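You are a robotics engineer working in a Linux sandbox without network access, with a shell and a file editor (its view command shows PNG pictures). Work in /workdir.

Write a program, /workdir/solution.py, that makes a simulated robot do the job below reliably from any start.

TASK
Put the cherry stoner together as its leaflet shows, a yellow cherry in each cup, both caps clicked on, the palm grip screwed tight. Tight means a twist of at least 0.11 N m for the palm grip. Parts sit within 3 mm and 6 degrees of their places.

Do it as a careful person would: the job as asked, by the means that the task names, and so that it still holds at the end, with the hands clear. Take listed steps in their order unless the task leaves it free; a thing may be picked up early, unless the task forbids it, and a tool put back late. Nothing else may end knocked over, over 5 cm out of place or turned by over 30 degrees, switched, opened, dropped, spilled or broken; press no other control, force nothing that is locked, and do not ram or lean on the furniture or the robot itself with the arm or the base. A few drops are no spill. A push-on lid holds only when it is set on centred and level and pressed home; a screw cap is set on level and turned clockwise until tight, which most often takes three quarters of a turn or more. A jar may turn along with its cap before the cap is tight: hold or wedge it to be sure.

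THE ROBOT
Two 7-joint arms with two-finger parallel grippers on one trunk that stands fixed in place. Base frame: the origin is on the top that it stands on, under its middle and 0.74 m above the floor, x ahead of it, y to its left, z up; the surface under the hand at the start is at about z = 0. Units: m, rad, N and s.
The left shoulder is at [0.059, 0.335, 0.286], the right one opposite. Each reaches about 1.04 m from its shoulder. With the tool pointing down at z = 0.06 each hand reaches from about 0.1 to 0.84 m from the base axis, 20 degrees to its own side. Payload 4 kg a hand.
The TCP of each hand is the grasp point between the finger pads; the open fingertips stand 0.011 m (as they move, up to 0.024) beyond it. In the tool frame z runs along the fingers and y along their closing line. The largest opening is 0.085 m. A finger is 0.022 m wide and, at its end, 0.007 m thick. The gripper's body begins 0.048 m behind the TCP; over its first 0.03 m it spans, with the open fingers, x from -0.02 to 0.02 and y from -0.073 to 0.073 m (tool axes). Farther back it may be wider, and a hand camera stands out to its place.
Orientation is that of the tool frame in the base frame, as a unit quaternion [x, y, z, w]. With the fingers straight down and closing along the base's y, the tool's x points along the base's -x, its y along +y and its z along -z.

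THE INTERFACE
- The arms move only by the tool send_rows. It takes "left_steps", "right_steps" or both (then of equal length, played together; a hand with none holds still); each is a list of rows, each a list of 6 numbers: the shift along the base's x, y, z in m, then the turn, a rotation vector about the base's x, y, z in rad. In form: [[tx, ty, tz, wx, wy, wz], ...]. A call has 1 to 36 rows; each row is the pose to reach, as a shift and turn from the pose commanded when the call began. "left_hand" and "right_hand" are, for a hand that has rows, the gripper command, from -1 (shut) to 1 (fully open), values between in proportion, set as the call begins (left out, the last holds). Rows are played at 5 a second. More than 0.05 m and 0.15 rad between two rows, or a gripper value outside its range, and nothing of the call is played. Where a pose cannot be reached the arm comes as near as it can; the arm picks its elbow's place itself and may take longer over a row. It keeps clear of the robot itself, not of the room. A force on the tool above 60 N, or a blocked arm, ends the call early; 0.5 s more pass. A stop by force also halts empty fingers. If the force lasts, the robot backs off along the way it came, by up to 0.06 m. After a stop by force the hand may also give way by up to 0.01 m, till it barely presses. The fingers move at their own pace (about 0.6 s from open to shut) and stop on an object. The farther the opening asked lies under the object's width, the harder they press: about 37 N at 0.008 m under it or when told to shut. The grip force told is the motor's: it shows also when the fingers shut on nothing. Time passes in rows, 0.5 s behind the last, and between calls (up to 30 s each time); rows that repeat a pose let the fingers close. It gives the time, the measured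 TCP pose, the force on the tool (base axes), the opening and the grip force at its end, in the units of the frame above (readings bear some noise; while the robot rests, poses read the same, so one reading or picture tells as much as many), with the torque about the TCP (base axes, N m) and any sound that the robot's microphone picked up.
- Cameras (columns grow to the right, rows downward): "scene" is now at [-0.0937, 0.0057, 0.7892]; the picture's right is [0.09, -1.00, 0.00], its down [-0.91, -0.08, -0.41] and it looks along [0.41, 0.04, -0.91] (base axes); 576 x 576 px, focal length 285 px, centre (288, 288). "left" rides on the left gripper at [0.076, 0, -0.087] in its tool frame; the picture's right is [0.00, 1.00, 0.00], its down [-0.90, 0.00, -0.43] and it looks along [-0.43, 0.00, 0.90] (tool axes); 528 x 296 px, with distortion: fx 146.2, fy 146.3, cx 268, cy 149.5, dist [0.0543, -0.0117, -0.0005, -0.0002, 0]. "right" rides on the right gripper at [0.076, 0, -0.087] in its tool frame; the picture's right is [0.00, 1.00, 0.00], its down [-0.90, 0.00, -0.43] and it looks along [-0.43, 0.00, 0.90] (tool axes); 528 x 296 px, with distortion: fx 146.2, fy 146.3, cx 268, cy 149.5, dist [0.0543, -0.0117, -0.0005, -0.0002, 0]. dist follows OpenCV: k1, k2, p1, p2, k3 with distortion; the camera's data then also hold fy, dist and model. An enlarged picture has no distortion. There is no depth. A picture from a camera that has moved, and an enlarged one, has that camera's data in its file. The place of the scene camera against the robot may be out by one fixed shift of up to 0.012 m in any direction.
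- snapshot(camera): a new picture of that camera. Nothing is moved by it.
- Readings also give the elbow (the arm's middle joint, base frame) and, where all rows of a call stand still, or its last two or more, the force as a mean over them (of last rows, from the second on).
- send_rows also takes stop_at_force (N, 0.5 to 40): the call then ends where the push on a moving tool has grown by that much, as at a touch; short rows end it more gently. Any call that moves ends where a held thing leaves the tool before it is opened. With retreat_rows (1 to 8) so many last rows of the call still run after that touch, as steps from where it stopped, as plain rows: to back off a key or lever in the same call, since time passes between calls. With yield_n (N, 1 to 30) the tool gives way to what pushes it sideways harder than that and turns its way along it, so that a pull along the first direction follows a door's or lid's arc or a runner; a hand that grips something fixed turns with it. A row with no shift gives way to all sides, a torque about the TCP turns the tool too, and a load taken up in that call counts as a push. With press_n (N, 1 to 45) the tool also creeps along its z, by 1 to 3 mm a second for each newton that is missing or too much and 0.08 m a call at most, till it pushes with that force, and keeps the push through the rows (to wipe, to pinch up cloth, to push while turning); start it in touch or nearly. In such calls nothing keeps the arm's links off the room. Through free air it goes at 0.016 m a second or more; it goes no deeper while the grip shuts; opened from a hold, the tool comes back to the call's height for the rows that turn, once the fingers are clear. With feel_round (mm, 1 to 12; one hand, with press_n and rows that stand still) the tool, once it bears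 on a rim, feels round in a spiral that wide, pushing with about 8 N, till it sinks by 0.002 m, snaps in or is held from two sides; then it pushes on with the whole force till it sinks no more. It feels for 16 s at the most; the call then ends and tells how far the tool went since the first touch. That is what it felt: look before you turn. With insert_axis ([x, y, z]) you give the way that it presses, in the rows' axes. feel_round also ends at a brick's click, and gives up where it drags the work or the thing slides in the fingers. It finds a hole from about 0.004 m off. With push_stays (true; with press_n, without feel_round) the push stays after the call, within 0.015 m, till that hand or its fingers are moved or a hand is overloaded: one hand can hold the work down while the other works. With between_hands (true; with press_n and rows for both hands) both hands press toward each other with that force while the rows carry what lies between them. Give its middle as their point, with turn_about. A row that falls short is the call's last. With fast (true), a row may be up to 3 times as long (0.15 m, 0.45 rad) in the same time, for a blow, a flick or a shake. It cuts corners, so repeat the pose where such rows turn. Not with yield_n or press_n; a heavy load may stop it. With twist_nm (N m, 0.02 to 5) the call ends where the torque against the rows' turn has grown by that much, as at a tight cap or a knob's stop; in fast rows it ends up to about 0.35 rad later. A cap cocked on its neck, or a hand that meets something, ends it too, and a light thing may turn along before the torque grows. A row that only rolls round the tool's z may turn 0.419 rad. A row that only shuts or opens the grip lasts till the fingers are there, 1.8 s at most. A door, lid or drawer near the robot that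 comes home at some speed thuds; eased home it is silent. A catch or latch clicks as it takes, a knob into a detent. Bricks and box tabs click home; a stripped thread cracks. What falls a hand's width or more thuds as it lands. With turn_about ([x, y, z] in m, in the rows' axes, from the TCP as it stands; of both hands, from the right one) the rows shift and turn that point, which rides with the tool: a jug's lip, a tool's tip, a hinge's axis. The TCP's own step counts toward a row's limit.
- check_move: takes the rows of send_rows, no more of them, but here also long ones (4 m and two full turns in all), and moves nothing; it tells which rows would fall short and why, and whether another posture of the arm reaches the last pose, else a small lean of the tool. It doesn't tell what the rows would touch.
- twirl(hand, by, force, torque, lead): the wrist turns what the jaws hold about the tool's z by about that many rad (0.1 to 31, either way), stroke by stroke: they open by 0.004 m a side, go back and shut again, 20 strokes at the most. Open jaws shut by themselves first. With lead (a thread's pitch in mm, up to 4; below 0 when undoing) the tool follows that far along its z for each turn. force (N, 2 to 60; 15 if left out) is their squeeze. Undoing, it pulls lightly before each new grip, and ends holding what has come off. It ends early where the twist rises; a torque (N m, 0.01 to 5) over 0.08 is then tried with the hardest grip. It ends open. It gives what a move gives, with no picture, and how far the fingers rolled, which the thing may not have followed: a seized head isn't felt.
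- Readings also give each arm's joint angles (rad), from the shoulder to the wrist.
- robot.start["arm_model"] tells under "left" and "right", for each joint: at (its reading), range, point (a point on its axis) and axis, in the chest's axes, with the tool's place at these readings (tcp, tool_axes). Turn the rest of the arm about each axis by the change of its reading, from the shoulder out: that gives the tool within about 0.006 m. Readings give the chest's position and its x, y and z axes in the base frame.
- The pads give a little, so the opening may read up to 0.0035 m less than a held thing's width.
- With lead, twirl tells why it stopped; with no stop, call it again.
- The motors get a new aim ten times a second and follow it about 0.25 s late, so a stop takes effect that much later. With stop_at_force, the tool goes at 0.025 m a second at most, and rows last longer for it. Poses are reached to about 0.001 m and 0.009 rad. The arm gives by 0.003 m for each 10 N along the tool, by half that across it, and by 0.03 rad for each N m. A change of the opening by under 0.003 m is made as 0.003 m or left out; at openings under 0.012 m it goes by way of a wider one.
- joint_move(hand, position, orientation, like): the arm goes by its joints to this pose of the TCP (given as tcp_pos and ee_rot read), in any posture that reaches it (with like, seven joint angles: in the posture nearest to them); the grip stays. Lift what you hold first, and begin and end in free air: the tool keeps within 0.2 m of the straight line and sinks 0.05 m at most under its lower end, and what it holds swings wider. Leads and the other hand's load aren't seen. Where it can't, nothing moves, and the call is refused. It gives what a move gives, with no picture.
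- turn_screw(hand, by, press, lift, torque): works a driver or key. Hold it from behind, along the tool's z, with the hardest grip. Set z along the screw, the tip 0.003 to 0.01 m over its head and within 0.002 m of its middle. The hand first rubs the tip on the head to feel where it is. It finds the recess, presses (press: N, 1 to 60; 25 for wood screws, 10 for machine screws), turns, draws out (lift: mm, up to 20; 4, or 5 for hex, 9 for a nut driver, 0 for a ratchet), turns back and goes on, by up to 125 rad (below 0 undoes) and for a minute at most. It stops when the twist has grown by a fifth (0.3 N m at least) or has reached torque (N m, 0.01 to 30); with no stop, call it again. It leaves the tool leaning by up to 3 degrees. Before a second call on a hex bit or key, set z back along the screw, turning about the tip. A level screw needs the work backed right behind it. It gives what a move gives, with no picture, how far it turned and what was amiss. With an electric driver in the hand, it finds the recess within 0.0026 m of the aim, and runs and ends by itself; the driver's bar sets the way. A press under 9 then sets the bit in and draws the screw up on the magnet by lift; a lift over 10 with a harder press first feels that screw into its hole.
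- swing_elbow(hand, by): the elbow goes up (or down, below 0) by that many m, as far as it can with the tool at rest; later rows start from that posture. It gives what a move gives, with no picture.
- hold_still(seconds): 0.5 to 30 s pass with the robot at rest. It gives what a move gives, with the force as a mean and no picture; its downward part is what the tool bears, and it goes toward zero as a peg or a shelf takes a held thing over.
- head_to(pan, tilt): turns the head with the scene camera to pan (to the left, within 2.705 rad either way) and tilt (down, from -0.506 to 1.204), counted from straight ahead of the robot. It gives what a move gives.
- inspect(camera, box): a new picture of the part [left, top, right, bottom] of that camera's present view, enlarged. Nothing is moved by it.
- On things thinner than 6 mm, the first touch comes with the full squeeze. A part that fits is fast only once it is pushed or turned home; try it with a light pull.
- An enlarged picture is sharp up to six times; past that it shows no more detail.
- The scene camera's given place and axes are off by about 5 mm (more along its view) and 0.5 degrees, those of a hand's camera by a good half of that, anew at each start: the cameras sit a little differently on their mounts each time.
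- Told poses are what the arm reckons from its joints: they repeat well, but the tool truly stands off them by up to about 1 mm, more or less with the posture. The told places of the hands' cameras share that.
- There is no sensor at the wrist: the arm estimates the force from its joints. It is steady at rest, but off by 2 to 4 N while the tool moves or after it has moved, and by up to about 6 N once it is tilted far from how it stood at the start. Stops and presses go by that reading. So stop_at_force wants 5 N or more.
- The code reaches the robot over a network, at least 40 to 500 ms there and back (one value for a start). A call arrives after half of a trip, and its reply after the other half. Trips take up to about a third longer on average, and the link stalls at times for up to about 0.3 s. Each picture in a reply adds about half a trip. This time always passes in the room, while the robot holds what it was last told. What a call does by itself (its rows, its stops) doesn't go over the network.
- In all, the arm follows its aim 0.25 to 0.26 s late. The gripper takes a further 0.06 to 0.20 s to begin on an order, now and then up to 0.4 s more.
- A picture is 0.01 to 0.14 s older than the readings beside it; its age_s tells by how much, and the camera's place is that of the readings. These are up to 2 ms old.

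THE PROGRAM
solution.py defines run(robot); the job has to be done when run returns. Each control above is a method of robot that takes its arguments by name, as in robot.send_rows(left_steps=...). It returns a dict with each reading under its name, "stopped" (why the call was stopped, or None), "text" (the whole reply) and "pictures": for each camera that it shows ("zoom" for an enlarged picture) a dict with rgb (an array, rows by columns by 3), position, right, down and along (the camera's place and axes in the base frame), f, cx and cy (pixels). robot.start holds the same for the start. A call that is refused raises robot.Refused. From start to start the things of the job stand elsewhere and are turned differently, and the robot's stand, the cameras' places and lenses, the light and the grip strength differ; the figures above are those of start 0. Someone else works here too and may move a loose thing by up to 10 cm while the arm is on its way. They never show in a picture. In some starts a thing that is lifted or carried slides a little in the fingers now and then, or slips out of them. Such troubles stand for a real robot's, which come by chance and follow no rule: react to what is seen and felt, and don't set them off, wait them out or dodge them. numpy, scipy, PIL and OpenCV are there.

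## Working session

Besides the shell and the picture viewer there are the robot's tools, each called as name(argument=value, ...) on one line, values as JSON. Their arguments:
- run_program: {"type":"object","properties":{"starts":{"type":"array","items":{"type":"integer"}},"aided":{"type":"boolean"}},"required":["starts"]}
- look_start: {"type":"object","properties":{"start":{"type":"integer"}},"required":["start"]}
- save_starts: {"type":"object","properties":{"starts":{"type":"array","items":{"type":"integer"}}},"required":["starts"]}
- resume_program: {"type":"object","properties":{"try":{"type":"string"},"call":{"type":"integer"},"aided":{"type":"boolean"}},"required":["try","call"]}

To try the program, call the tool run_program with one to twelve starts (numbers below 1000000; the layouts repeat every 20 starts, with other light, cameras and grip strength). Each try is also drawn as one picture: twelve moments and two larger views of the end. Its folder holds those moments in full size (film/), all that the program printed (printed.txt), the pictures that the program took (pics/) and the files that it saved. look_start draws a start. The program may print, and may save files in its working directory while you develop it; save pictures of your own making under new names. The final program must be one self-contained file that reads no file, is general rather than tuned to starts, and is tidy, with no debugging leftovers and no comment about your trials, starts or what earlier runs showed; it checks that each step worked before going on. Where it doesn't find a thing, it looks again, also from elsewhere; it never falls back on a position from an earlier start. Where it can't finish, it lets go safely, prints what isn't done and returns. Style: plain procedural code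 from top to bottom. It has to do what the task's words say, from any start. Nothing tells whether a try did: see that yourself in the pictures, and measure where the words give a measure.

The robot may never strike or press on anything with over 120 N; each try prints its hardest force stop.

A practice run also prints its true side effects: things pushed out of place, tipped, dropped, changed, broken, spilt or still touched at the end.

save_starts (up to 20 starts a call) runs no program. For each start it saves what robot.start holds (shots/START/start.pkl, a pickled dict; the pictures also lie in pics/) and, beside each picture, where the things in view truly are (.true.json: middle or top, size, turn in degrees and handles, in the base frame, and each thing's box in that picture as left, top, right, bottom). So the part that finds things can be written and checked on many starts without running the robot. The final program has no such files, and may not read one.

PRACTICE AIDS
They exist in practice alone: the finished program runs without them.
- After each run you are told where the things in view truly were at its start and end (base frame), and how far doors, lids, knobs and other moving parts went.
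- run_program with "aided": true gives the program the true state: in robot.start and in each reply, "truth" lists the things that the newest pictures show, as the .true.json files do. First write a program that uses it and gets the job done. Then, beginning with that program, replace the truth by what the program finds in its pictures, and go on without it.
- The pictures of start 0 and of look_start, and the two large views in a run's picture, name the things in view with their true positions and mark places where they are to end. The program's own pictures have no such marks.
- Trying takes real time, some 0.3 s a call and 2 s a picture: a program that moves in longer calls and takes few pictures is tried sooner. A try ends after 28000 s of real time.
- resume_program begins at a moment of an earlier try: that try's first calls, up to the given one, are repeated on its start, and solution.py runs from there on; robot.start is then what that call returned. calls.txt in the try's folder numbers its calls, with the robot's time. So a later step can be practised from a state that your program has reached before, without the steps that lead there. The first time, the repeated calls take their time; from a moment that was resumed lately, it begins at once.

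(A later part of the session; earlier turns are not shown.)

View /tmp/a.png

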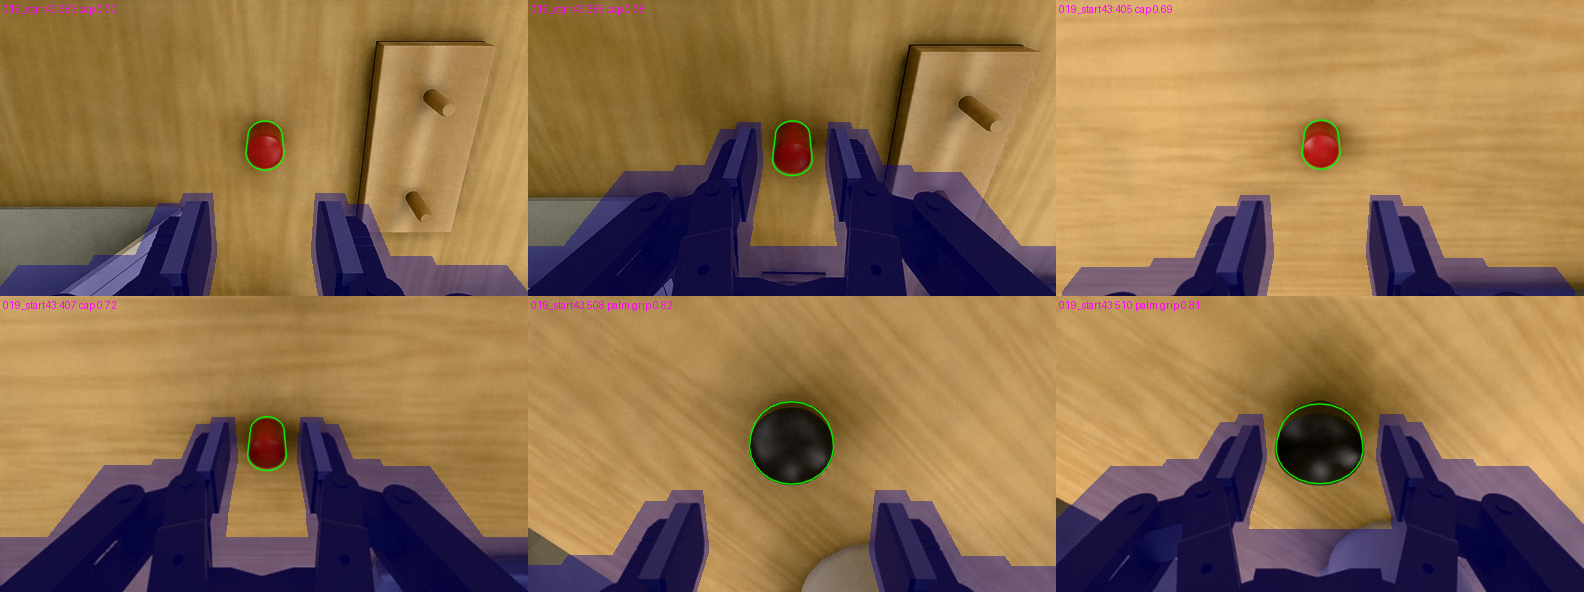

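```bash
cd /workdir && wc -l src/*.py && cat src/10_head.py src/20_arm.py src/25_shapes.py src/27_parts.py src/30_pictures.py
```

```text
   87 src/10_head.py
  166 src/20_arm.py
   52 src/25_shapes.py
   83 src/27_parts.py
  176 src/30_pictures.py
  241 src/40_finding.py
  242 src/50_planning.py
  163 src/60_looking.py
  252 src/70_handling.py
  111 src/80_job.py
 1573 total
"""Puts the cherry stoner together: tray, cup plate, cherries, springs, punch bar, caps, palm grip.

Lengths are in metres and poses are 4x4 matrices in the robot's base frame. A part's own frame has
its origin in the middle of its underside, z up and, for a long part, x along it.
"""
import copy
import itertools
from contextlib import suppress
from types import SimpleNamespace

import cv2
import numpy as np
from scipy import ndimage
from scipy.optimize import least_squares
from scipy.spatial import ConvexHull
from scipy.spatial.transform import Rotation

HANDS = ("left", "right")
SIDE = {"left": 1, "right": -1}
OTHER = {"left": "right", "right": "left"}
UP = np.array([0.0, 0.0, 1.0])

# The arms: shoulder of the left one, link lengths, joint limits, and the hand camera's mount.
SHOULDER = np.array([0.06, 0.33, 0.286])
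UPPER_ARM, FOREARM, WRIST_TO_TCP = 0.421, 0.3144, 0.3095
JOINT_LIMITS = np.array([3.054, 2.199, 3.054, 2.531, 3.054, 2.042, 3.054])
CAMERA_IN_TOOL = np.array([[0.0, -0.9021, -0.4315, 0.076],
                           [1.0, 0.0, 0.0, 0.0],
                           [0.0, -0.4315, 0.9021, -0.087],
                           [0.0, 0.0, 0.0, 1.0]])

# What the program knows at any moment.
S = SimpleNamespace()


class Setback(Exception):
    """A step did not work out; the caller may try it again."""


# ---------------------------------------------------------------- poses

def shift(x=0.0, y=0.0, z=0.0):
    pose = np.eye(4)
    pose[:3, 3] = x, y, z
    return pose


def turn(x=0.0, y=0.0, z=0.0):
    """The pose that turns by a rotation vector."""
    pose = np.eye(4)
    pose[:3, :3] = cv2.Rodrigues(np.array([x, y, z], float))[0]
    return pose


def flat_pose(x, y, z=0.0, yaw=0.0):
    return shift(x, y, z) @ turn(z=yaw)


def tool_pose(place, yaw=0.0, lean=0.0):
    """Fingers down; at yaw 0 the camera faces the robot, and a positive lean raises it."""
    return shift(*place) @ turn(z=yaw) @ turn(y=np.pi + lean)


def inverse(pose):
    return np.linalg.inv(pose)


def apply(pose, points):
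    return np.asarray(points, float) @ pose[:3, :3].T + pose[:3, 3]


def rotation_between(first, second):
    return Rotation.from_matrix(second[:3, :3] @ first[:3, :3].T).as_rotvec()


def distance(first, second):
    return np.linalg.norm(first[:3, 3] - second[:3, 3])


def yaw_of(pose):
    return np.arctan2(pose[1, 0], pose[0, 0])


def unit(vectors):
    return vectors / np.maximum(np.linalg.norm(vectors, axis=-1, keepdims=True), 1e-12)


# ---------------------------------------------------------------- kinematics

def zyz_angles(frames):
    return (np.arctan2(frames[..., 1, 2], frames[..., 0, 2]),
            np.arccos(np.clip(frames[..., 2, 2], -1, 1)),
            np.arctan2(frames[..., 2, 1], -frames[..., 2, 0]))


def postures(hand, poses, swivel=0.35):
    """Approximate joint angles for tool poses, with the elbow swung outward from straight up."""
    mirror = np.diag([1.0, SIDE[hand], 1.0, 1.0])
    poses = mirror @ np.asarray(poses) @ mirror
    span = poses[..., :3, 3] - WRIST_TO_TCP * poses[..., :3, 2] - SHOULDER
    length = np.linalg.norm(span, axis=-1, keepdims=True)
    along = span / length
    outward = unit(np.cross(UP, along))
    height = np.cos(swivel) * np.cross(along, outward) + np.sin(swivel) * outward
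    cosine = np.clip((UPPER_ARM**2 + length**2 - FOREARM**2) / (2 * UPPER_ARM * length), -1, 1)
    upper = cosine * along + np.sqrt(1 - cosine**2) * height
    fore = unit(span - UPPER_ARM * upper)
    hinge = np.cross(height, along)
    q1, q2, q3 = zyz_angles(np.stack([np.cross(hinge, upper), hinge, upper], -1))
    q4 = np.arccos(np.clip((upper * fore).sum(-1), -1, 1))
    wrist = np.stack([np.cross(hinge, fore), hinge, fore], -2) @ poses[..., :3, :3]
    q5, q6, q7 = zyz_angles(wrist)
    return np.stack([-q1, q2, q3, q4, q5, q6, (q7 + 2 * np.pi) % (2 * np.pi) - np.pi], -1)


def strain(hand, poses):
    """How awkward tool poses are for an arm: 0 when easy, infinite when out of reach."""
    angles = postures(hand, poses)
    room = JOINT_LIMITS - np.abs(angles)
    room[..., [0, 2]] = 1.0
    room[..., 3] = np.minimum(room[..., 3] + 0.02, angles[..., 3] - 0.45)
    room[..., 6] -= 0.25
    cost = (np.clip(1 - room / 0.45, 0, None)**2).sum(-1)
    return np.where(room.min(-1) > 0.04, cost, np.inf)


def shoulder_place(hand):
    return SHOULDER[:2] * [1, SIDE[hand]]


def glide(hand, first, second, fine=1):
    """Poses a row apart from one pose to the next.

    The tool rolls the way that the wrist has room for, and a long move bends round the shoulder.
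    """
    axis = np.cross(first[:3, 2], second[:3, 2])
    swing = unit(axis) * np.arctan2(np.linalg.norm(axis), first[:3, 2] @ second[:3, 2])
    roll = yaw_of(inverse(turn(*swing) @ first) @ second)
    far = distance(first, second) > 0.15
    if abs(roll) > 0.8 or far:
        here = distance(first, tool(hand)) < 0.005 and np.linalg.norm(rotation_between(first, tool(hand))) < 0.05
        begin = joints(hand)[6] if here else postures(hand, first)[6]
        wanted = SIDE[hand] * (postures(hand, second)[6] - begin)
        roll += 2 * np.pi * np.round((wanted - roll) / (2 * np.pi))
    line = np.linspace(first[:3, 3], second[:3, 3], 21)
    if far:
        spokes = line[:, :2] - shoulder_place(hand)
        radii = np.linalg.norm(spokes, axis=1, keepdims=True)
        line[:, :2] += unit(spokes) * np.clip(min(radii[0, 0], radii[-1, 0], 0.44) - radii, 0, None)
    length = 20 * np.linalg.norm(np.diff(line, axis=0), axis=1).max()
    count = fine * int(np.ceil(max(length / 0.047, np.hypot(roll, np.linalg.norm(swing)) / 0.14, 1)))
    poses = []
    for part in np.arange(1, count + 1) / count:
        pose = turn(*swing * part) @ first @ turn(z=roll * part)
        pose[:3, 3] = [np.interp(20 * part, range(21), line[:, axis]) for axis in range(3)]
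        poses.append(pose)
    return poses


def trace(hand, stops):
    return [pose for pair in zip(stops, stops[1:]) for pose in glide(hand, *pair)]


# ---------------------------------------------------------------- moving

def command(name, **arguments):
    reply = getattr(S.robot, name)(**arguments)
    if "left_tcp_pos" in reply:
        S.reading = reply
    return reply


def tool(hand):
    pose = shift(*S.reading[hand + "_tcp_pos"])
    pose[:3, :3] = Rotation.from_quat(S.reading[hand + "_ee_rot"]).as_matrix()
    return pose


def joints(hand):
    return np.array(S.reading[hand + "_joint angles"])


def opening(hand):
    return S.reading[hand + "_finger_gap"]


def tip_depth(gap):
    """How far the fingertips stand beyond the TCP."""
    return 0.024 - 0.013 * ((gap - 0.01) / 0.075)**2


def rows_for(hand, poses):
    aim = S.aim[hand]
    return [np.r_[pose[:3, 3] - aim[:3, 3], rotation_between(aim, pose)].tolist() for pose in poses]


def forget_aim(hand):
    """The commanded pose is not told; after a stop it is taken from the readings again."""
    S.aim[hand], S.aim_count[hand] = tool(hand), 1


def settle_aim(hand, pose):
    """Averages the readings of free moves into the commanded pose."""
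    if distance(pose, tool(hand)) > 0.002:
        forget_aim(hand)
        return
    S.aim_count[hand] += 1
    share = 1 / S.aim_count[hand]
    aim = turn(*share * rotation_between(pose, tool(hand))) @ pose
    aim[:3, 3] = pose[:3, 3] + share * (tool(hand)[:3, 3] - pose[:3, 3])
    S.aim[hand] = aim


def play(paths, gap=None, **options):
    """Plays a list of poses for each given hand; tells whether all of them arrived."""
    count = max(len(poses) for poses in paths.values())
    paths = {hand: poses + poses[-1:] * (count - len(poses)) for hand, poses in paths.items()}
    for begin in range(0, count, 36):
        arguments = {hand + "_steps": rows_for(hand, poses[begin:begin + 36]) for hand, poses in paths.items()}
        if gap is not None:
            arguments.update({hand + "_hand": float(np.clip(gap / 0.0425 - 1, -1, 1)) for hand in paths})
        reply = command("send_rows", **arguments, **options)
        short = any("out of reach" in key for key in reply)
        for hand, poses in paths.items():
            if short or reply["stopped"] or "press_n" in options:
                forget_aim(hand)
            else:
                settle_aim(hand, poses[begin:begin + 36][-1])
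        if short or reply["stopped"]:
            return False
    return True


def move(hand, *stops, **options):
    return play({hand: trace(hand, [S.aim[hand], *stops])}, **options)


def set_gap(hand, gap):
    play({hand: [S.aim[hand]]}, gap=gap)


def jump(hand, pose):
    """Goes by the joints to a pose high above the table, into the arm's usual posture."""
    try:
        command("joint_move", hand=hand, position=pose[:3, 3].tolist(),
                orientation=Rotation.from_matrix(pose[:3, :3]).as_quat().tolist(),
                like=postures(hand, pose).tolist())
    except S.robot.Refused:
        return False
    forget_aim(hand)
    return distance(pose, tool(hand)) < 0.005


# ---------------------------------------------------------------- shapes

def block(x, y, z):
    """The corners of a box, from its spans in mm."""
    return np.array(list(itertools.product(x, y, z))) / 1000


def ring(radius, z, x=0.0, count=24):
    angles = np.arange(count) * 2 * np.pi / count
    return np.column_stack([x + radius * np.cos(angles), radius * np.sin(angles), np.full(count, z)]) / 1000


def rod(radius, z, x=0.0):
    return np.vstack([ring(radius, height, x) for height in z])


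def ball(radius):
    return np.vstack([ring(radius * np.sin(angle), radius * (1 - np.cos(angle)))
                      for angle in np.linspace(0, np.pi, 13)])


def limb(first, second, radius):
    """A rod between two points of the base frame."""
    along = unit(second - first)
    across = unit(np.cross(along, [0.9, 0.3, 0.1]))
    circle = ring(1000 * radius, 0, count=12) @ [across, np.cross(along, across), along]
    return np.vstack([first + circle, second + circle])


def gripper_blocks(gap):
    """The gripper and the wrist, in the tool frame."""
    half, tip = 500 * gap, 1000 * tip_depth(gap)
    fingers = [block((-wide, wide), (side * half, side * (half + thick)), (back, tip - front))
               for wide, thick, front, back in ((11, 7, 0, tip - 38), (11, 13.5, 6.5, tip - 40),
                                                (14, 22, 35, tip - 46), (18, 35, 43, -50))
               for side in (-1, 1)]
    return fingers + [block((-20, 20), (-75, 75), (-103, -48)), block((-47, 47), (-47, 47), (-350, -103)),
                      block((-56, -30), (-16, 16), (-125, -84)), block((55, 100), (-22, 22), (-125, -84)),
                      block((0, 88), (-46, 46), (-220, -125))]


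TRUNK = [rod(50, (0, 95)), block((-35, 75), (-26, 26), (93, 119)), block((-45, 22), (-24, 24), (119, 500))]
TRUNK += [rod(50, (0, 340)) + [SHOULDER[0], side * SHOULDER[1], 0] for side in (-1, 1)]


def arm_pieces(hand):
    """An arm as it stands now, without its gripper."""
    elbow = np.array(S.reading[hand + "_elbow"])
    wrist = apply(tool(hand), [0, 0, -WRIST_TO_TCP])
    return [limb(SHOULDER * [1, SIDE[hand], 1], elbow, 0.075), limb(elbow, wrist, 0.06)]


# ---------------------------------------------------------------- the things on the table

PARTS = {"tray": 1, "plate": 1, "bar": 1, "palm grip": 1, "cap": 2, "cherry": 6, "spring": 2}
FASTENED = ("cap", "palm grip")
POSTS = (-116, 116)
CUPS = (-80, -48, -16, 16, 48, 80)
PUNCHES = [rod(2.5, (0, 30), x) for x in CUPS]
GRIP_HEAD = np.vstack([ring(11, 15), rod(20, (18.5, 27)), ring(16, 31), ring(8, 34)])

# Each kind of thing as convex pieces.
SOLIDS = {
    "base": [block((-135, 135), (-45, 45), (0, 17))]
    + [rod(radius, span, x) for x in POSTS for radius, span in ((9.5, (17, 44)), (4, (44, 136)))]
    + [block((end * 55, end * 101), (-28, 28), (17, 23)) for end in (-1, 1)],
    "tray": [block((-97, 97), (-24, 24), (0, 24))],
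    "plate": [block((-130, 130), (-19, 19), (0, 10))],
    "cherry": [ball(12)],
    "spring": [rod(7, (0, 56))],
    "bar": [block((-130, 130), (-12, 12), (30, 42)), rod(3, (42, 54))] + PUNCHES,
    "cap": [rod(9, (0, 20))],
    "palm grip": [GRIP_HEAD, rod(11, (0, 15))],
    "cherry holder": [block((-75, 75), (-50, 50), (0, 13))],
    "spring holder": [block((-50, 50), (-25, 25), (0, 12))] + [rod(4, (12, 32), x) for x in (-20, 20)],
    "bar holder": [block((-110, 110), (-22, 22), (0, 4))]
    + [block((end * 94, end * 108), (-22, 22), (4, 46)) for end in (-1, 1)],
    "hidden bar holder": [block((-150, 150), (-22, 22), (0, 4))]
    + [block((end * 55, end * 150), (-22, 22), (4, 46)) for end in (-1, 1)],
    "leaflet": [np.vstack([block((-210, 210), (4, -188), (0,)), block((-210, 210), (-92,), (265,))])],
}


def sight(kind, look, least, faces, holes=(), rest=np.eye(4), turns=0, floors=(0.0,), pinch=None):
    """How a kind of thing shows in one of its resting poses, and how it is taken from there.

    The outlines of its faces and holes are matched against the look of its material, and count from the
    least merit on. It is sought through so many half turns, on floors of the given heights. The pinch
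    gives, in mm, the width, the height at which it is held, how far the tips reach below that, and the
    places along it where it may be held, best first.
    """
    return SimpleNamespace(kind=kind, look=look, least=least, faces=faces, holes=list(holes), rest=rest,
                           turns=turns, floors=floors, pinch=pinch, upright=rest[2, 2] > 0.5)


RAISED = (0.0, 0.011)
ALONG = (0, 8, -8, 16, -16, 26, -26)
SIGHTS = [
    sight("base", "grey", 1.25, [block((-135, 135), (-45, 45), (14.5,))], turns=1),
    sight("leaflet", "white", 0.8, [block((-210, 210), (-4, 4), (0,))], turns=1),
    sight("cherry holder", "beech", 0.85, [block((-75, 75), (-50, 50), (13,))], turns=1),
    sight("spring holder", "beech", 0.85, [block((-50, 50), (-25, 25), (12,))], turns=1),
    sight("bar holder", "beech", 0.65, [block((-108, 108), (-22, 22), (4,))], turns=1),
    sight("tray", "red", 0.9, SOLIDS["tray"], turns=1, floors=(0.0, 0.017), pinch=(48, 14, 8, ALONG)),
    sight("plate", "white", 1.1, [block((-130, 130), (-19, 19), (10,))],
          [ring(7.7, 10, x) for x in CUPS] + [ring(4.5, 10, x) for x in POSTS], turns=1, pinch=(38, 6, 4, ALONG)),
    sight("bar", "grey", 1.0, [block((-130, 130), (-12, 12), (42,))], [ring(4.7, 42, x) for x in POSTS],
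          turns=1, floors=(0.01,), pinch=(24, 36, 8, ALONG)),
    sight("bar", "grey", 0.8, [block((-130, 130), (12,), (30, 42))] + PUNCHES,
          rest=shift(0, 0.036, 0.012) @ turn(x=np.pi / 2), turns=2, floors=(0.0, 0.01), pinch=(12, 12, 7, (32, -32))),
    sight("palm grip", "black", 1.1, [GRIP_HEAD], floors=RAISED, pinch=(40, 23, 7, (0,))),
    sight("cap", "red", 0.85, SOLIDS["cap"], floors=RAISED, pinch=(18, 13, 7, (0, 5, -5))),
    sight("cherry", "fruit", 0.8, SOLIDS["cherry"], floors=RAISED, pinch=(24, 12, 6, (0, 5, -5))),
    sight("spring", "wire", 0.9, SOLIDS["spring"], floors=RAISED, pinch=(14, 45, 12, (0, 5, -5))),
    sight("spring", "wire", 0.95, SOLIDS["spring"], rest=shift(-0.028, 0, 0.007) @ turn(y=np.pi / 2), turns=1,
          floors=RAISED, pinch=(14, 7, 5, (15,))),
]
UPRIGHT = {seen.kind: seen for seen in SIGHTS if seen.upright}


def step(kind, x, z, entry, rest=0, force=8):
    """A part's seat on the base (mm), and how it gets there.

    The entry is how far above the seat it first meets what guides it. It is brought down to the rest
    height above the seat, or until it pushes with the force.
    """
    return SimpleNamespace(kind=kind, seat=shift(x / 1000, 0, z / 1000), entry=entry / 1000, rest=rest / 1000,
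                           force=force)


STEPS = ([step("tray", 0, 17, 6), step("plate", 0, 44, 92)] + [step("cherry", x, 51, 12, 1, 6) for x in CUPS]
         + [step("spring", x, 54, 82) for x in POSTS] + [step("bar", 0, 80, 26)]
         + [step("cap", x, 123, 13, -6, 18) for x in POSTS] + [step("palm grip", 0, 122, 12, 3, 6)])


# ---------------------------------------------------------------- pictures

PIXELS_A_METRE = 2000


def camera_frame(data):
    pose = shift(*data["position"])
    pose[:3, :3] = Rotation.from_matrix(np.column_stack([data["right"], data["down"], data["along"]])).as_matrix()
    return pose


def camera_pose(picture):
    return picture.told @ S.mount[picture.camera]


def project(picture, points):
    local = apply(inverse(camera_pose(picture)), points)
    return local[..., :2] / np.maximum(local[..., 2:], 0.005) * picture.f + picture.centre


def paint(picture, pieces, grow=0):
    """Marks the pixels that these convex pieces cover."""
    mask = np.zeros(picture.rgb.shape[:2], np.uint8)
    for piece in pieces:
        if apply(inverse(camera_pose(picture)), piece)[:, 2].min() > 0.005:
            cv2.fillConvexPoly(mask, cv2.convexHull(project(picture, piece).round().astype(np.int32)), 1)
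    return cv2.dilate(mask, np.ones((2 * grow + 1, 2 * grow + 1), np.uint8)) > 0


def develop(picture, robot_pieces):
    """Adds where the robot is not in the way, and brightness and tints as against the wooden top."""
    picture.clear = ~paint(picture, robot_pieces, 4)
    red, green, blue = cv2.split(np.log(cv2.GaussianBlur(picture.rgb.astype(np.float32), (0, 0), 0.8) + 12))
    tints = np.dstack([green, red - green, green - blue])
    wood = picture.clear & (np.abs(tints - [4.9, 0.27, 0.6]) < [0.8, 0.17, 0.3]).all(-1)
    if wood.mean() > 0.05:
        S.wood[picture.camera] = np.median(tints[wood][::7], axis=0)
    picture.wood = S.wood[picture.camera]
    picture.tints = (tints - picture.wood).astype(np.float32)
    picture.look = None
    return picture


def enlarge(camera, box):
    data = command("inspect", camera=camera, box=[int(edge) for edge in box])["pictures"]["zoom"]
    picture = SimpleNamespace(camera=camera, rgb=np.asarray(data["rgb"]), told=camera_frame(data), f=data["f"],
                              centre=np.array([data["cx"], data["cy"]]) - 0.5)
    pieces = list(TRUNK)
    for hand in HANDS:
        pieces += arm_pieces(hand) + [apply(tool(hand), piece) for piece in gripper_blocks(opening(hand))]
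    return develop(picture, pieces)


def photograph(camera, points):
    """A list with one enlarged picture that takes in these points, or none if they are out of view."""
    lens = S.lens[camera]
    told = camera_frame(lens) if camera == "scene" else tool(camera) @ CAMERA_IN_TOOL
    local = apply(inverse(told @ S.mount[camera]), points)
    rays = np.clip(local[:, :2] / np.maximum(local[:, 2:], 0.01), -1.6, 1.6)
    square = (rays**2).sum(1, keepdims=True)
    k1, k2 = lens.get("dist", (0, 0))[:2]
    pixels = rays * (1 + k1 * square + k2 * square**2) * lens["f"] + [lens["cx"], lens["cy"]]
    size = np.array(np.shape(lens["rgb"])[1::-1])
    low, high = np.clip(pixels.min(0), 0, size), np.clip(pixels.max(0) + 1, 0, size)
    if (high - low).min() < 8:
        return []
    span = size * min(1, max(*(high - low) / size, lens["f"] / (PIXELS_A_METRE * max(local[:, 2].mean(), 0.1))))
    low = np.clip((low + high - span) / 2, 0, size - span)
    return [enlarge(camera, [*low, *low + span])]


def without(pictures, things):
    """The pictures with these things blanked out."""
    pieces = [apply(thing.pose, piece) for thing in things for piece in SOLIDS[thing.kind]]
    pictures = [copy.copy(picture) for picture in pictures]
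    for picture in pictures:
        picture.clear = picture.clear & ~paint(picture, pieces, 3)
    return pictures


def grid(low, high, step):
    """A patch of the table: rows run along x, columns along y."""
    low = np.asarray(low[:2], float)
    return SimpleNamespace(low=low, step=step, shape=tuple(((high[:2] - low) / step).astype(int) + 1))


def from_above(picture, image, area, height):
    """What an image holds where the points of a level patch appear in it; 0 outside of it."""
    view = inverse(camera_pose(picture))[:3] @ np.array(
        [[0, area.step, area.low[0]], [area.step, 0, area.low[1]], [0, 0, height], [0, 0, 1]])
    lens = np.array([[picture.f, 0, picture.centre[0]], [0, picture.f, picture.centre[1]], [0, 0, 1]])
    return cv2.warpPerspective(image.astype(np.float32), lens @ view, area.shape[::-1],
                               flags=cv2.INTER_LINEAR | cv2.WARP_INVERSE_MAP)


def ramp(values, zero, one):
    return np.clip((values - zero) / (one - zero), 0, 1)


# ---------------------------------------------------------------- calibration on the wood grain

def grain_map(pictures, area):
    """The table's grain as seen from one place, and where it is bare wood."""
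    grain, bare = np.zeros(area.shape, np.float32), np.zeros(area.shape, bool)
    for picture in pictures:
        wood = picture.clear & (np.abs(picture.tints) < [0.8, 0.1, 0.2]).all(-1)
        light = from_above(picture, picture.tints @ [2, 0, -1], area, 0)
        detail = cv2.GaussianBlur(light, (0, 0), 0.9) - cv2.GaussianBlur(light, (0, 0), 2.6)
        good = (from_above(picture, wood, area, 0) > 0.99) & (np.abs(detail) < 0.09)
        good = cv2.erode(good.astype(np.uint8), np.ones((9, 9), np.uint8)) > 0
        grain[good] = detail[good]
        bare |= good
    return grain, cv2.blur(bare.astype(np.float32), (36, 36)) > 0.93


def match_grain(first, second, area, reach):
    """Pairs of table points that show the same grain in two maps, with a weight matrix for each."""
    half = 18
    both = first[1] & second[1]
    edge = half + reach
    pairs = []
    for i, j in itertools.product(*(range(edge, size - edge, 28) for size in area.shape)):
        if not both[i, j]:
            continue
        score = cv2.matchTemplate(second[0][i - edge:i + edge, j - edge:j + edge],
                                  first[0][i - half:i + half, j - half:j + half], cv2.TM_CCOEFF_NORMED)
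        k, m = np.unravel_index(score.argmax(), score.shape)
        if score[k, m] < 0.55 or not (0 < k < 2 * reach and 0 < m < 2 * reach):
            continue
        top = score[k - 1:k + 2, m - 1:m + 2].astype(float)
        skew = (top[0, 2] + top[2, 0] - top[0, 0] - top[2, 2]) / 4
        sharpness = np.array([[top[:, 1] @ [-1, 2, -1], skew], [skew, top[1] @ [-1, 2, -1]]])
        if np.linalg.eigvalsh(sharpness)[0] > 0.001:
            peak = np.linalg.solve(sharpness, [top[2, 1] - top[0, 1], top[1, 2] - top[1, 0]]) / 2
            spots = np.array([[i, j], [i + k - reach, j + m - reach] + peak]) * area.step + area.low
            pairs.append((*spots, np.linalg.cholesky(np.linalg.inv(np.linalg.inv(sharpness) / 20 + np.eye(2)))))
    return [np.array(column) for column in zip(*pairs)]


def calibrate(views, area):
    """Corrects how the three cameras sit, so that all views agree on the grain."""
    cameras = list(S.mount)
    spread = np.array([[0.012] * 3 + [0.01] * 3 if camera == "scene" else [0.003] * 3 + [0.005] * 3
                       for camera in cameras]).ravel()

    def mounts(values):
        return {camera: shift(*six[:3]) @ turn(*six[3:]) for camera, six in zip(cameras, values.reshape(-1, 6))}

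    def rays(view, spots):
        return apply(inverse(camera_pose(view[0])), np.column_stack([spots, np.zeros(len(spots))]))

    def landing(view, directions, mount):
        pose = view[0].told @ mount[view[0].camera]
        directions = directions @ pose[:3, :3].T
        return pose[:2, 3] - directions[:, :2] * pose[2, 3] / directions[:, 2:]

    def misfit(values, links):
        mount = mounts(values)
        gaps = [np.einsum("ni,nij->nj", landing(a, rays_a, mount) - landing(b, rays_b, mount), weights).ravel()
                for a, rays_a, b, rays_b, weights in links]
        return np.concatenate([1000 * gap for gap in gaps] + [values / spread])

    values = np.zeros(len(spread))
    for reach in (30, 6, 3):
        maps = [grain_map(view, area) for view in views]
        links = []
        for (a, map_a), (b, map_b) in itertools.combinations(zip(views, maps), 2):
            pairs = match_grain(map_a, map_b, area, reach)
            if pairs:
                links.append((a, rays(a, pairs[0]), b, rays(b, pairs[1]), pairs[2]))
        result = least_squares(misfit, values, args=(links,), loss="soft_l1", f_scale=0.3, x_scale=0.001, max_nfev=30)
        values = result.x
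        S.mount = mounts(values)
    return np.median(np.abs(result.fun)), len(result.fun) // 2
```

```bash
cd /workdir && cat src/40_finding.py
```

```text
# ---------------------------------------------------------------- finding things

def likeness(picture, look):
    """How much each pixel looks like a material, from 0 to 1."""
    if look != picture.look:
        light, red, yellow = cv2.split(picture.tints)
        colour = 1 + (red + 0.5 * yellow) / float(picture.wood[1] + 0.5 * picture.wood[2])
        grey = ramp(colour, 0.85, 0.3)
        hue = red - 0.45 * yellow
        scarlet = ramp(hue, 0.3, 0.9)
        if look == "red":
            image = scarlet
        elif look == "grey":
            image = grey * ramp(light, -1.2, -0.7)
        elif look == "white":
            image = grey * ramp(light, -0.4, 0.25)
        elif look == "black":
            image = np.maximum(ramp(light, -0.45, -1.2) * (1 - scarlet), grey * ramp(light, 0.2, -0.6))
        elif look == "fruit":
            image = ramp(light + 2.9 * red + 0.8 * yellow, 0.15, 0.65) * (1 - scarlet)
        elif look == "wire":
            green = np.ascontiguousarray(picture.rgb[..., 1])
            fine = np.abs(np.log((green + 12.0) / (cv2.medianBlur(green, 9) + 12.0)))
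            image = ramp(cv2.blur(np.minimum(fine, 0.3), (5, 5)), 0.04, 0.13) * ramp(cv2.blur(colour, (5, 5)), 1.1, 0.8)
            image = cv2.morphologyEx(image, cv2.MORPH_OPEN, np.ones((5, 5), np.uint8))
        elif look == "beech":
            image = ramp(cv2.blur(hue, (3, 3)), -0.02, 0.06) * ramp(hue, 0.2, 0.12) * (1 - grey)
        else:
            image = np.maximum(ramp(np.abs(hue), 0.15, 0.25), ramp(colour, 1.3, 1.5))
            image = np.maximum(image, ramp(light, -0.9, -1.2))
        picture.look, picture.likeness = look, image.astype(np.float32)
    return picture.likeness


def agreed(pictures, look, area, height):
    """The likeness over a level patch, averaged over the pictures that see it."""
    total = sum(from_above(picture, likeness(picture, look) * picture.clear, area, height) for picture in pictures)
    return total / (0.2 + sum(from_above(picture, picture.clear, area, height) for picture in pictures))


def template(faces, step):
    """A filter that answers to these faces, seen from above, standing out from their surroundings."""
    half = int(np.linalg.norm(np.vstack(faces)[:, :2], axis=1).max() / step) + 6
    mask = np.zeros((2 * half + 1, 2 * half + 1), np.uint8)
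    for face in faces:
        corners = (16 * (face[:, 1::-1] / step + half)).round().astype(np.int32)
        cv2.fillConvexPoly(mask, cv2.convexHull(corners), 1, shift=4)
    gaps = cv2.distanceTransform(1 - mask, cv2.DIST_L2, 3)
    margin = (gaps > 1.5) & (gaps < 4.5)
    return (mask / mask.sum() - 1.4 * margin / margin.sum()).astype(np.float32)


def propose(seen, pictures, area):
    """Likely poses of a thing within a patch of the table, each with its score."""
    levels = {}
    for face in seen.faces:
        face = apply(seen.rest, face)
        for offset in (-0.02, 0, 0.02) if np.ptp(face[:, 2]) > 0.05 else (0,):
            levels.setdefault(round(face[:, 2].mean() + offset, 3), []).append(face)
    steps = int(seen.turns * max(8, np.abs(seen.faces[0]).max() / 0.0025))
    best, choice = np.zeros(area.shape, np.float32), np.zeros(area.shape + (2,))
    for floor in seen.floors:
        maps = {height: agreed(pictures, seen.look, area, floor + height) for height in levels}
        for yaw in np.linspace(0, seen.turns * np.pi, max(steps, 1), endpoint=False):
            score = np.mean([cv2.filter2D(maps[height], -1,
                                          template([apply(turn(z=yaw), face) for face in faces], area.step))
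                             for height, faces in levels.items()], axis=0)
            choice[score > best] = floor, yaw
            best = np.maximum(best, score)
    return [(best[i, j], flat_pose(*area.low + area.step * np.array([i, j]), *choice[i, j]) @ seen.rest)
            for i, j in np.argwhere((best == ndimage.maximum_filter(best, 9)) & (best > 0.08))]


def rim(picture, piece, spacing):
    """Points along the outline that a convex piece shows in a picture, and the way outward at each."""
    eye = camera_pose(picture)
    order = cv2.convexHull(project(picture, piece).astype(np.float32), returnPoints=False)[:, 0]
    corners = piece[np.r_[order, order[0]]]
    sides = np.diff(corners, axis=0)
    lengths = np.linalg.norm(np.cross(sides, unit(corners[1:] - eye[:3, 3])), axis=1) + 1e-9
    ends = np.cumsum(lengths)
    steps = np.arange(spacing / 2, ends[-1], spacing)
    side = np.searchsorted(ends, steps)
    points = corners[side + 1] - sides[side] * ((ends[side] - steps) / lengths[side])[:, None]
    normals = unit(np.cross(sides[side], points - eye[:3, 3]))
    return points, normals * np.sign((normals * (points - piece.mean(0))).sum(1, keepdims=True))


def sample(picture, image, points):
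    pixels = np.clip(project(picture, points), -1e4, 1e4).astype(np.float32)
    return cv2.remap(image, pixels, None, cv2.INTER_LINEAR)


def edges(picture, seen, pose, frame, spread, reach):
    """Looks across a thing's expected outline for the true one, as far as its pose leaves room for.

    Gives a row for each point of the outline: how it moves outward with shifts and turns about the
    frame, how far out the edge lies, the edge's strength, and its distance from the camera.
    """
    eye = camera_pose(picture)
    rims = []
    for index, piece in enumerate(seen.faces + seen.holes):
        piece = apply(pose, piece)
        if apply(inverse(eye), piece)[:, 2].min() > 0.005:
            points, normals = rim(picture, piece, 0.002)
            rims.append(np.hstack([points, normals if index < len(seen.faces) else -normals]))
    rims = np.vstack(rims + [np.zeros((1, 6))])
    rims = rims[sample(picture, picture.clear.view(np.uint8), rims[None, :, :3])[0] > 0]
    if len(rims) < 4:
        return np.zeros((0, 9))
    points, normals = rims[:, :3], rims[:, 3:]
    slopes = np.hstack([normals @ frame[:3, :3], np.cross(points - frame[:3, 3], normals) @ frame[:3, :3]])
    ranges = np.linalg.norm(points - eye[:3, 3], axis=1, keepdims=True)
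    reach = np.minimum(reach, 0.0018 + 2 * np.linalg.norm(slopes * spread, axis=1, keepdims=True))
    offsets = np.linspace(-1, 1, 25) * reach
    stride = np.maximum(1.2 * ranges / picture.f, reach / 12)
    inner, outer = (points[:, None] + normals[:, None] * (offsets + way * stride)[..., None] for way in (-1, 1))
    strength = np.linalg.norm(sample(picture, picture.tints, inner) - sample(picture, picture.tints, outer), axis=2)
    strength = 0.3 * np.tanh(strength / 0.3)
    image = likeness(picture, seen.look)
    strength += np.maximum(sample(picture, image, inner) - sample(picture, image, outer), -0.1)
    strength *= np.exp(-0.5 * (offsets / reach)**2) * (sample(picture, picture.clear.view(np.uint8), outer) > 0)
    top = strength.max(1, keepdims=True)
    peak = np.take_along_axis(offsets, strength.argmax(1)[:, None], 1)
    weights = np.maximum(strength - 0.6 * top, 1e-9) * (np.abs(offsets - peak) < reach / 3)
    return np.column_stack([slopes, (weights * offsets).sum(1) / weights.sum(1), np.maximum(top, 0), ranges])


def fit(seen, pose, pictures, frame, spread, reaches=(0.006, 0.004, 0.003, 0.002, 0.002)):
    """Shifts and turns a pose about a frame until the thing's outline lies on the edges in the pictures.

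    The spread tells how far it may be off along and about each axis of the frame. Also tells how
    well the outline then matches, from 0 to 1.
    """
    prior = np.diag(np.r_[np.maximum(spread, 1e-6), 0.0005]**-2)
    values = np.zeros(7)
    start = inverse(frame) @ pose
    for reach in reaches:
        found = [edges(picture, seen, pose, frame, spread, reach) for picture in pictures]
        rows = np.vstack(found + [np.zeros((0, 9))])
        slopes, (offsets, strengths, ranges) = np.column_stack([rows[:, :6], np.ones(len(rows))]), rows[:, 6:].T
        wanted = offsets + slopes[:, :6] @ values[:6]
        trust = ramp(strengths, 0.05, 0.4) / (5 * (0.0003 + 0.0007 * ranges)**2)
        for _ in range(4):
            weights = trust / (1 + ((wanted - slopes @ values) / (reach / 4))**2)
            values = np.linalg.solve(slopes.T * weights @ slopes + prior, slopes.T * weights @ wanted)
        pose = frame @ shift(*values[:3]) @ turn(*values[3:6]) @ start
    if not len(rows):
        return pose, 0.0
    hits = (np.abs(wanted - slopes @ values) < 0.001) * ramp(strengths, 0.15, 0.5)
    eyes = np.repeat([picture.told[:3, 3] for picture in pictures], [len(part) for part in found], axis=0)
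    views = np.unique(eyes.round(2), axis=0, return_inverse=True)[1].ravel()
    shares = np.bincount(views, hits) / (np.bincount(views) + 8)
    return pose, (np.sort(shares)[-3:].mean() + hits.sum() / (len(hits) + 8)) / 2


def boxes_round(pieces):
    """The middles and half sizes of the boxes round these pieces."""
    lows, highs = np.array([(piece.min(0), piece.max(0)) for piece in pieces]).transpose(1, 0, 2)
    return (lows + highs) / 2, (highs - lows) / 2


def least_gap(boxes, points):
    """How near the points come to the boxes; below 0 inside."""
    excess = np.abs(points.T[:, None] - boxes[0].T[..., None]) - boxes[1].T[..., None]
    deepest = excess.max(0).min()
    return deepest if deepest < 0 else np.sqrt((np.maximum(excess, 0)**2).sum(0).min())


def resting_as(seen, pose):
    """A thing on the table; its step is set once it is mounted, and it is fast once it needs no more work."""
    return SimpleNamespace(kind=seen.kind, seen=seen, pose=pose, step=None, fast=False)


def middle(thing):
    return apply(thing.pose, SOLIDS[thing.kind][0].mean(0))


def taken(points, things):
    """Whether any of these points lies within one of the things, or among the clutter."""
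    return (any(least_gap(boxes_round(SOLIDS[thing.kind]), apply(inverse(thing.pose), points)) < 0
                for thing in things)
            or np.any(np.linalg.norm(S.clutter - points.mean(0)[:2], axis=1) < 0.012))


def core(kind, pose):
    """Points well inside a thing."""
    piece = apply(pose, SOLIDS[kind][0])
    return np.vstack([piece.mean(0), 0.4 * piece.mean(0) + 0.6 * piece])


def floor_under(place, known):
    """The height of the flat top that lies under a point."""
    tops = [apply(thing.pose, SOLIDS[thing.kind][0])[:, 2].max() for thing in known
            if thing.kind in ("base", "plate", "cherry holder", "spring holder")
            and least_gap(boxes_round(SOLIDS[thing.kind][:1]), apply(inverse(thing.pose), [place]) * [1, 1, 0]) < 0.001]
    return max([top for top in tops if top < place[2]], default=0.0)


def pin_down(seen, pose, pictures, known):
    """A thing with its pose refined from a rough one, and with how well it matches the pictures."""
    thing = resting_as(seen, pose)
    spin = 0.1 * (seen.turns > 0)
    tilt = 0.03 * (seen.kind in ("plate", "bar"))
    thing.pose, thing.match = fit(seen, pose, pictures, shift(*middle(thing)), [0.005] * 3 + [tilt, tilt, spin])
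    upright = thing.pose @ inverse(seen.rest)
    floor = floor_under(middle(thing), known)
    level = flat_pose(*upright[:2, 3], floor, yaw_of(upright)) @ seen.rest
    corners = SOLIDS[seen.kind][0]
    if not tilt or np.abs(apply(level, corners) - apply(thing.pose, corners)).max() < 0.004:
        sink = 0.002 * (seen.kind == "cherry" and floor > 0)
        thing.pose, thing.match = fit(seen, level, pictures, shift(*middle(thing)), [0.005, 0.005, sink, 0, 0, spin],
                                      (0.004, 0.002, 0.002))
    return thing


def search(kind, count, pictures, area, known):
    """Up to so many things of a kind that the pictures show within a patch, besides the known ones."""
    candidates = []
    for seen in SIGHTS:
        if seen.kind == kind:
            proposals = sorted(propose(seen, pictures, area), key=lambda proposal: -proposal[0])
            free = (proposal for proposal in proposals if not taken(core(kind, proposal[1]), known))
            for score, pose in itertools.islice(free, count + 4):
                candidates.append(pin_down(seen, pose, pictures, known))
                candidates[-1].merit = candidates[-1].match + score
    found = []
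    for thing in sorted(candidates, key=lambda thing: -thing.merit):
        if thing.merit > thing.seen.least and len(found) < count and not taken(core(kind, thing.pose), known + found):
            found.append(thing)
    return found


def find_clutter(pictures, area, known):
    """Spots where something else stands that is tall and not of wood."""
    pictures = without(pictures, known)
    solid = np.min([agreed(pictures, "gaudy", area, height) for height in (0.02, 0.045, 0.07)], axis=0)
    solid = ndimage.binary_dilation(ndimage.binary_erosion(solid > 0.7, iterations=4), iterations=9)
    return np.argwhere(solid[::5, ::5]) * 5 * area.step + area.low
```

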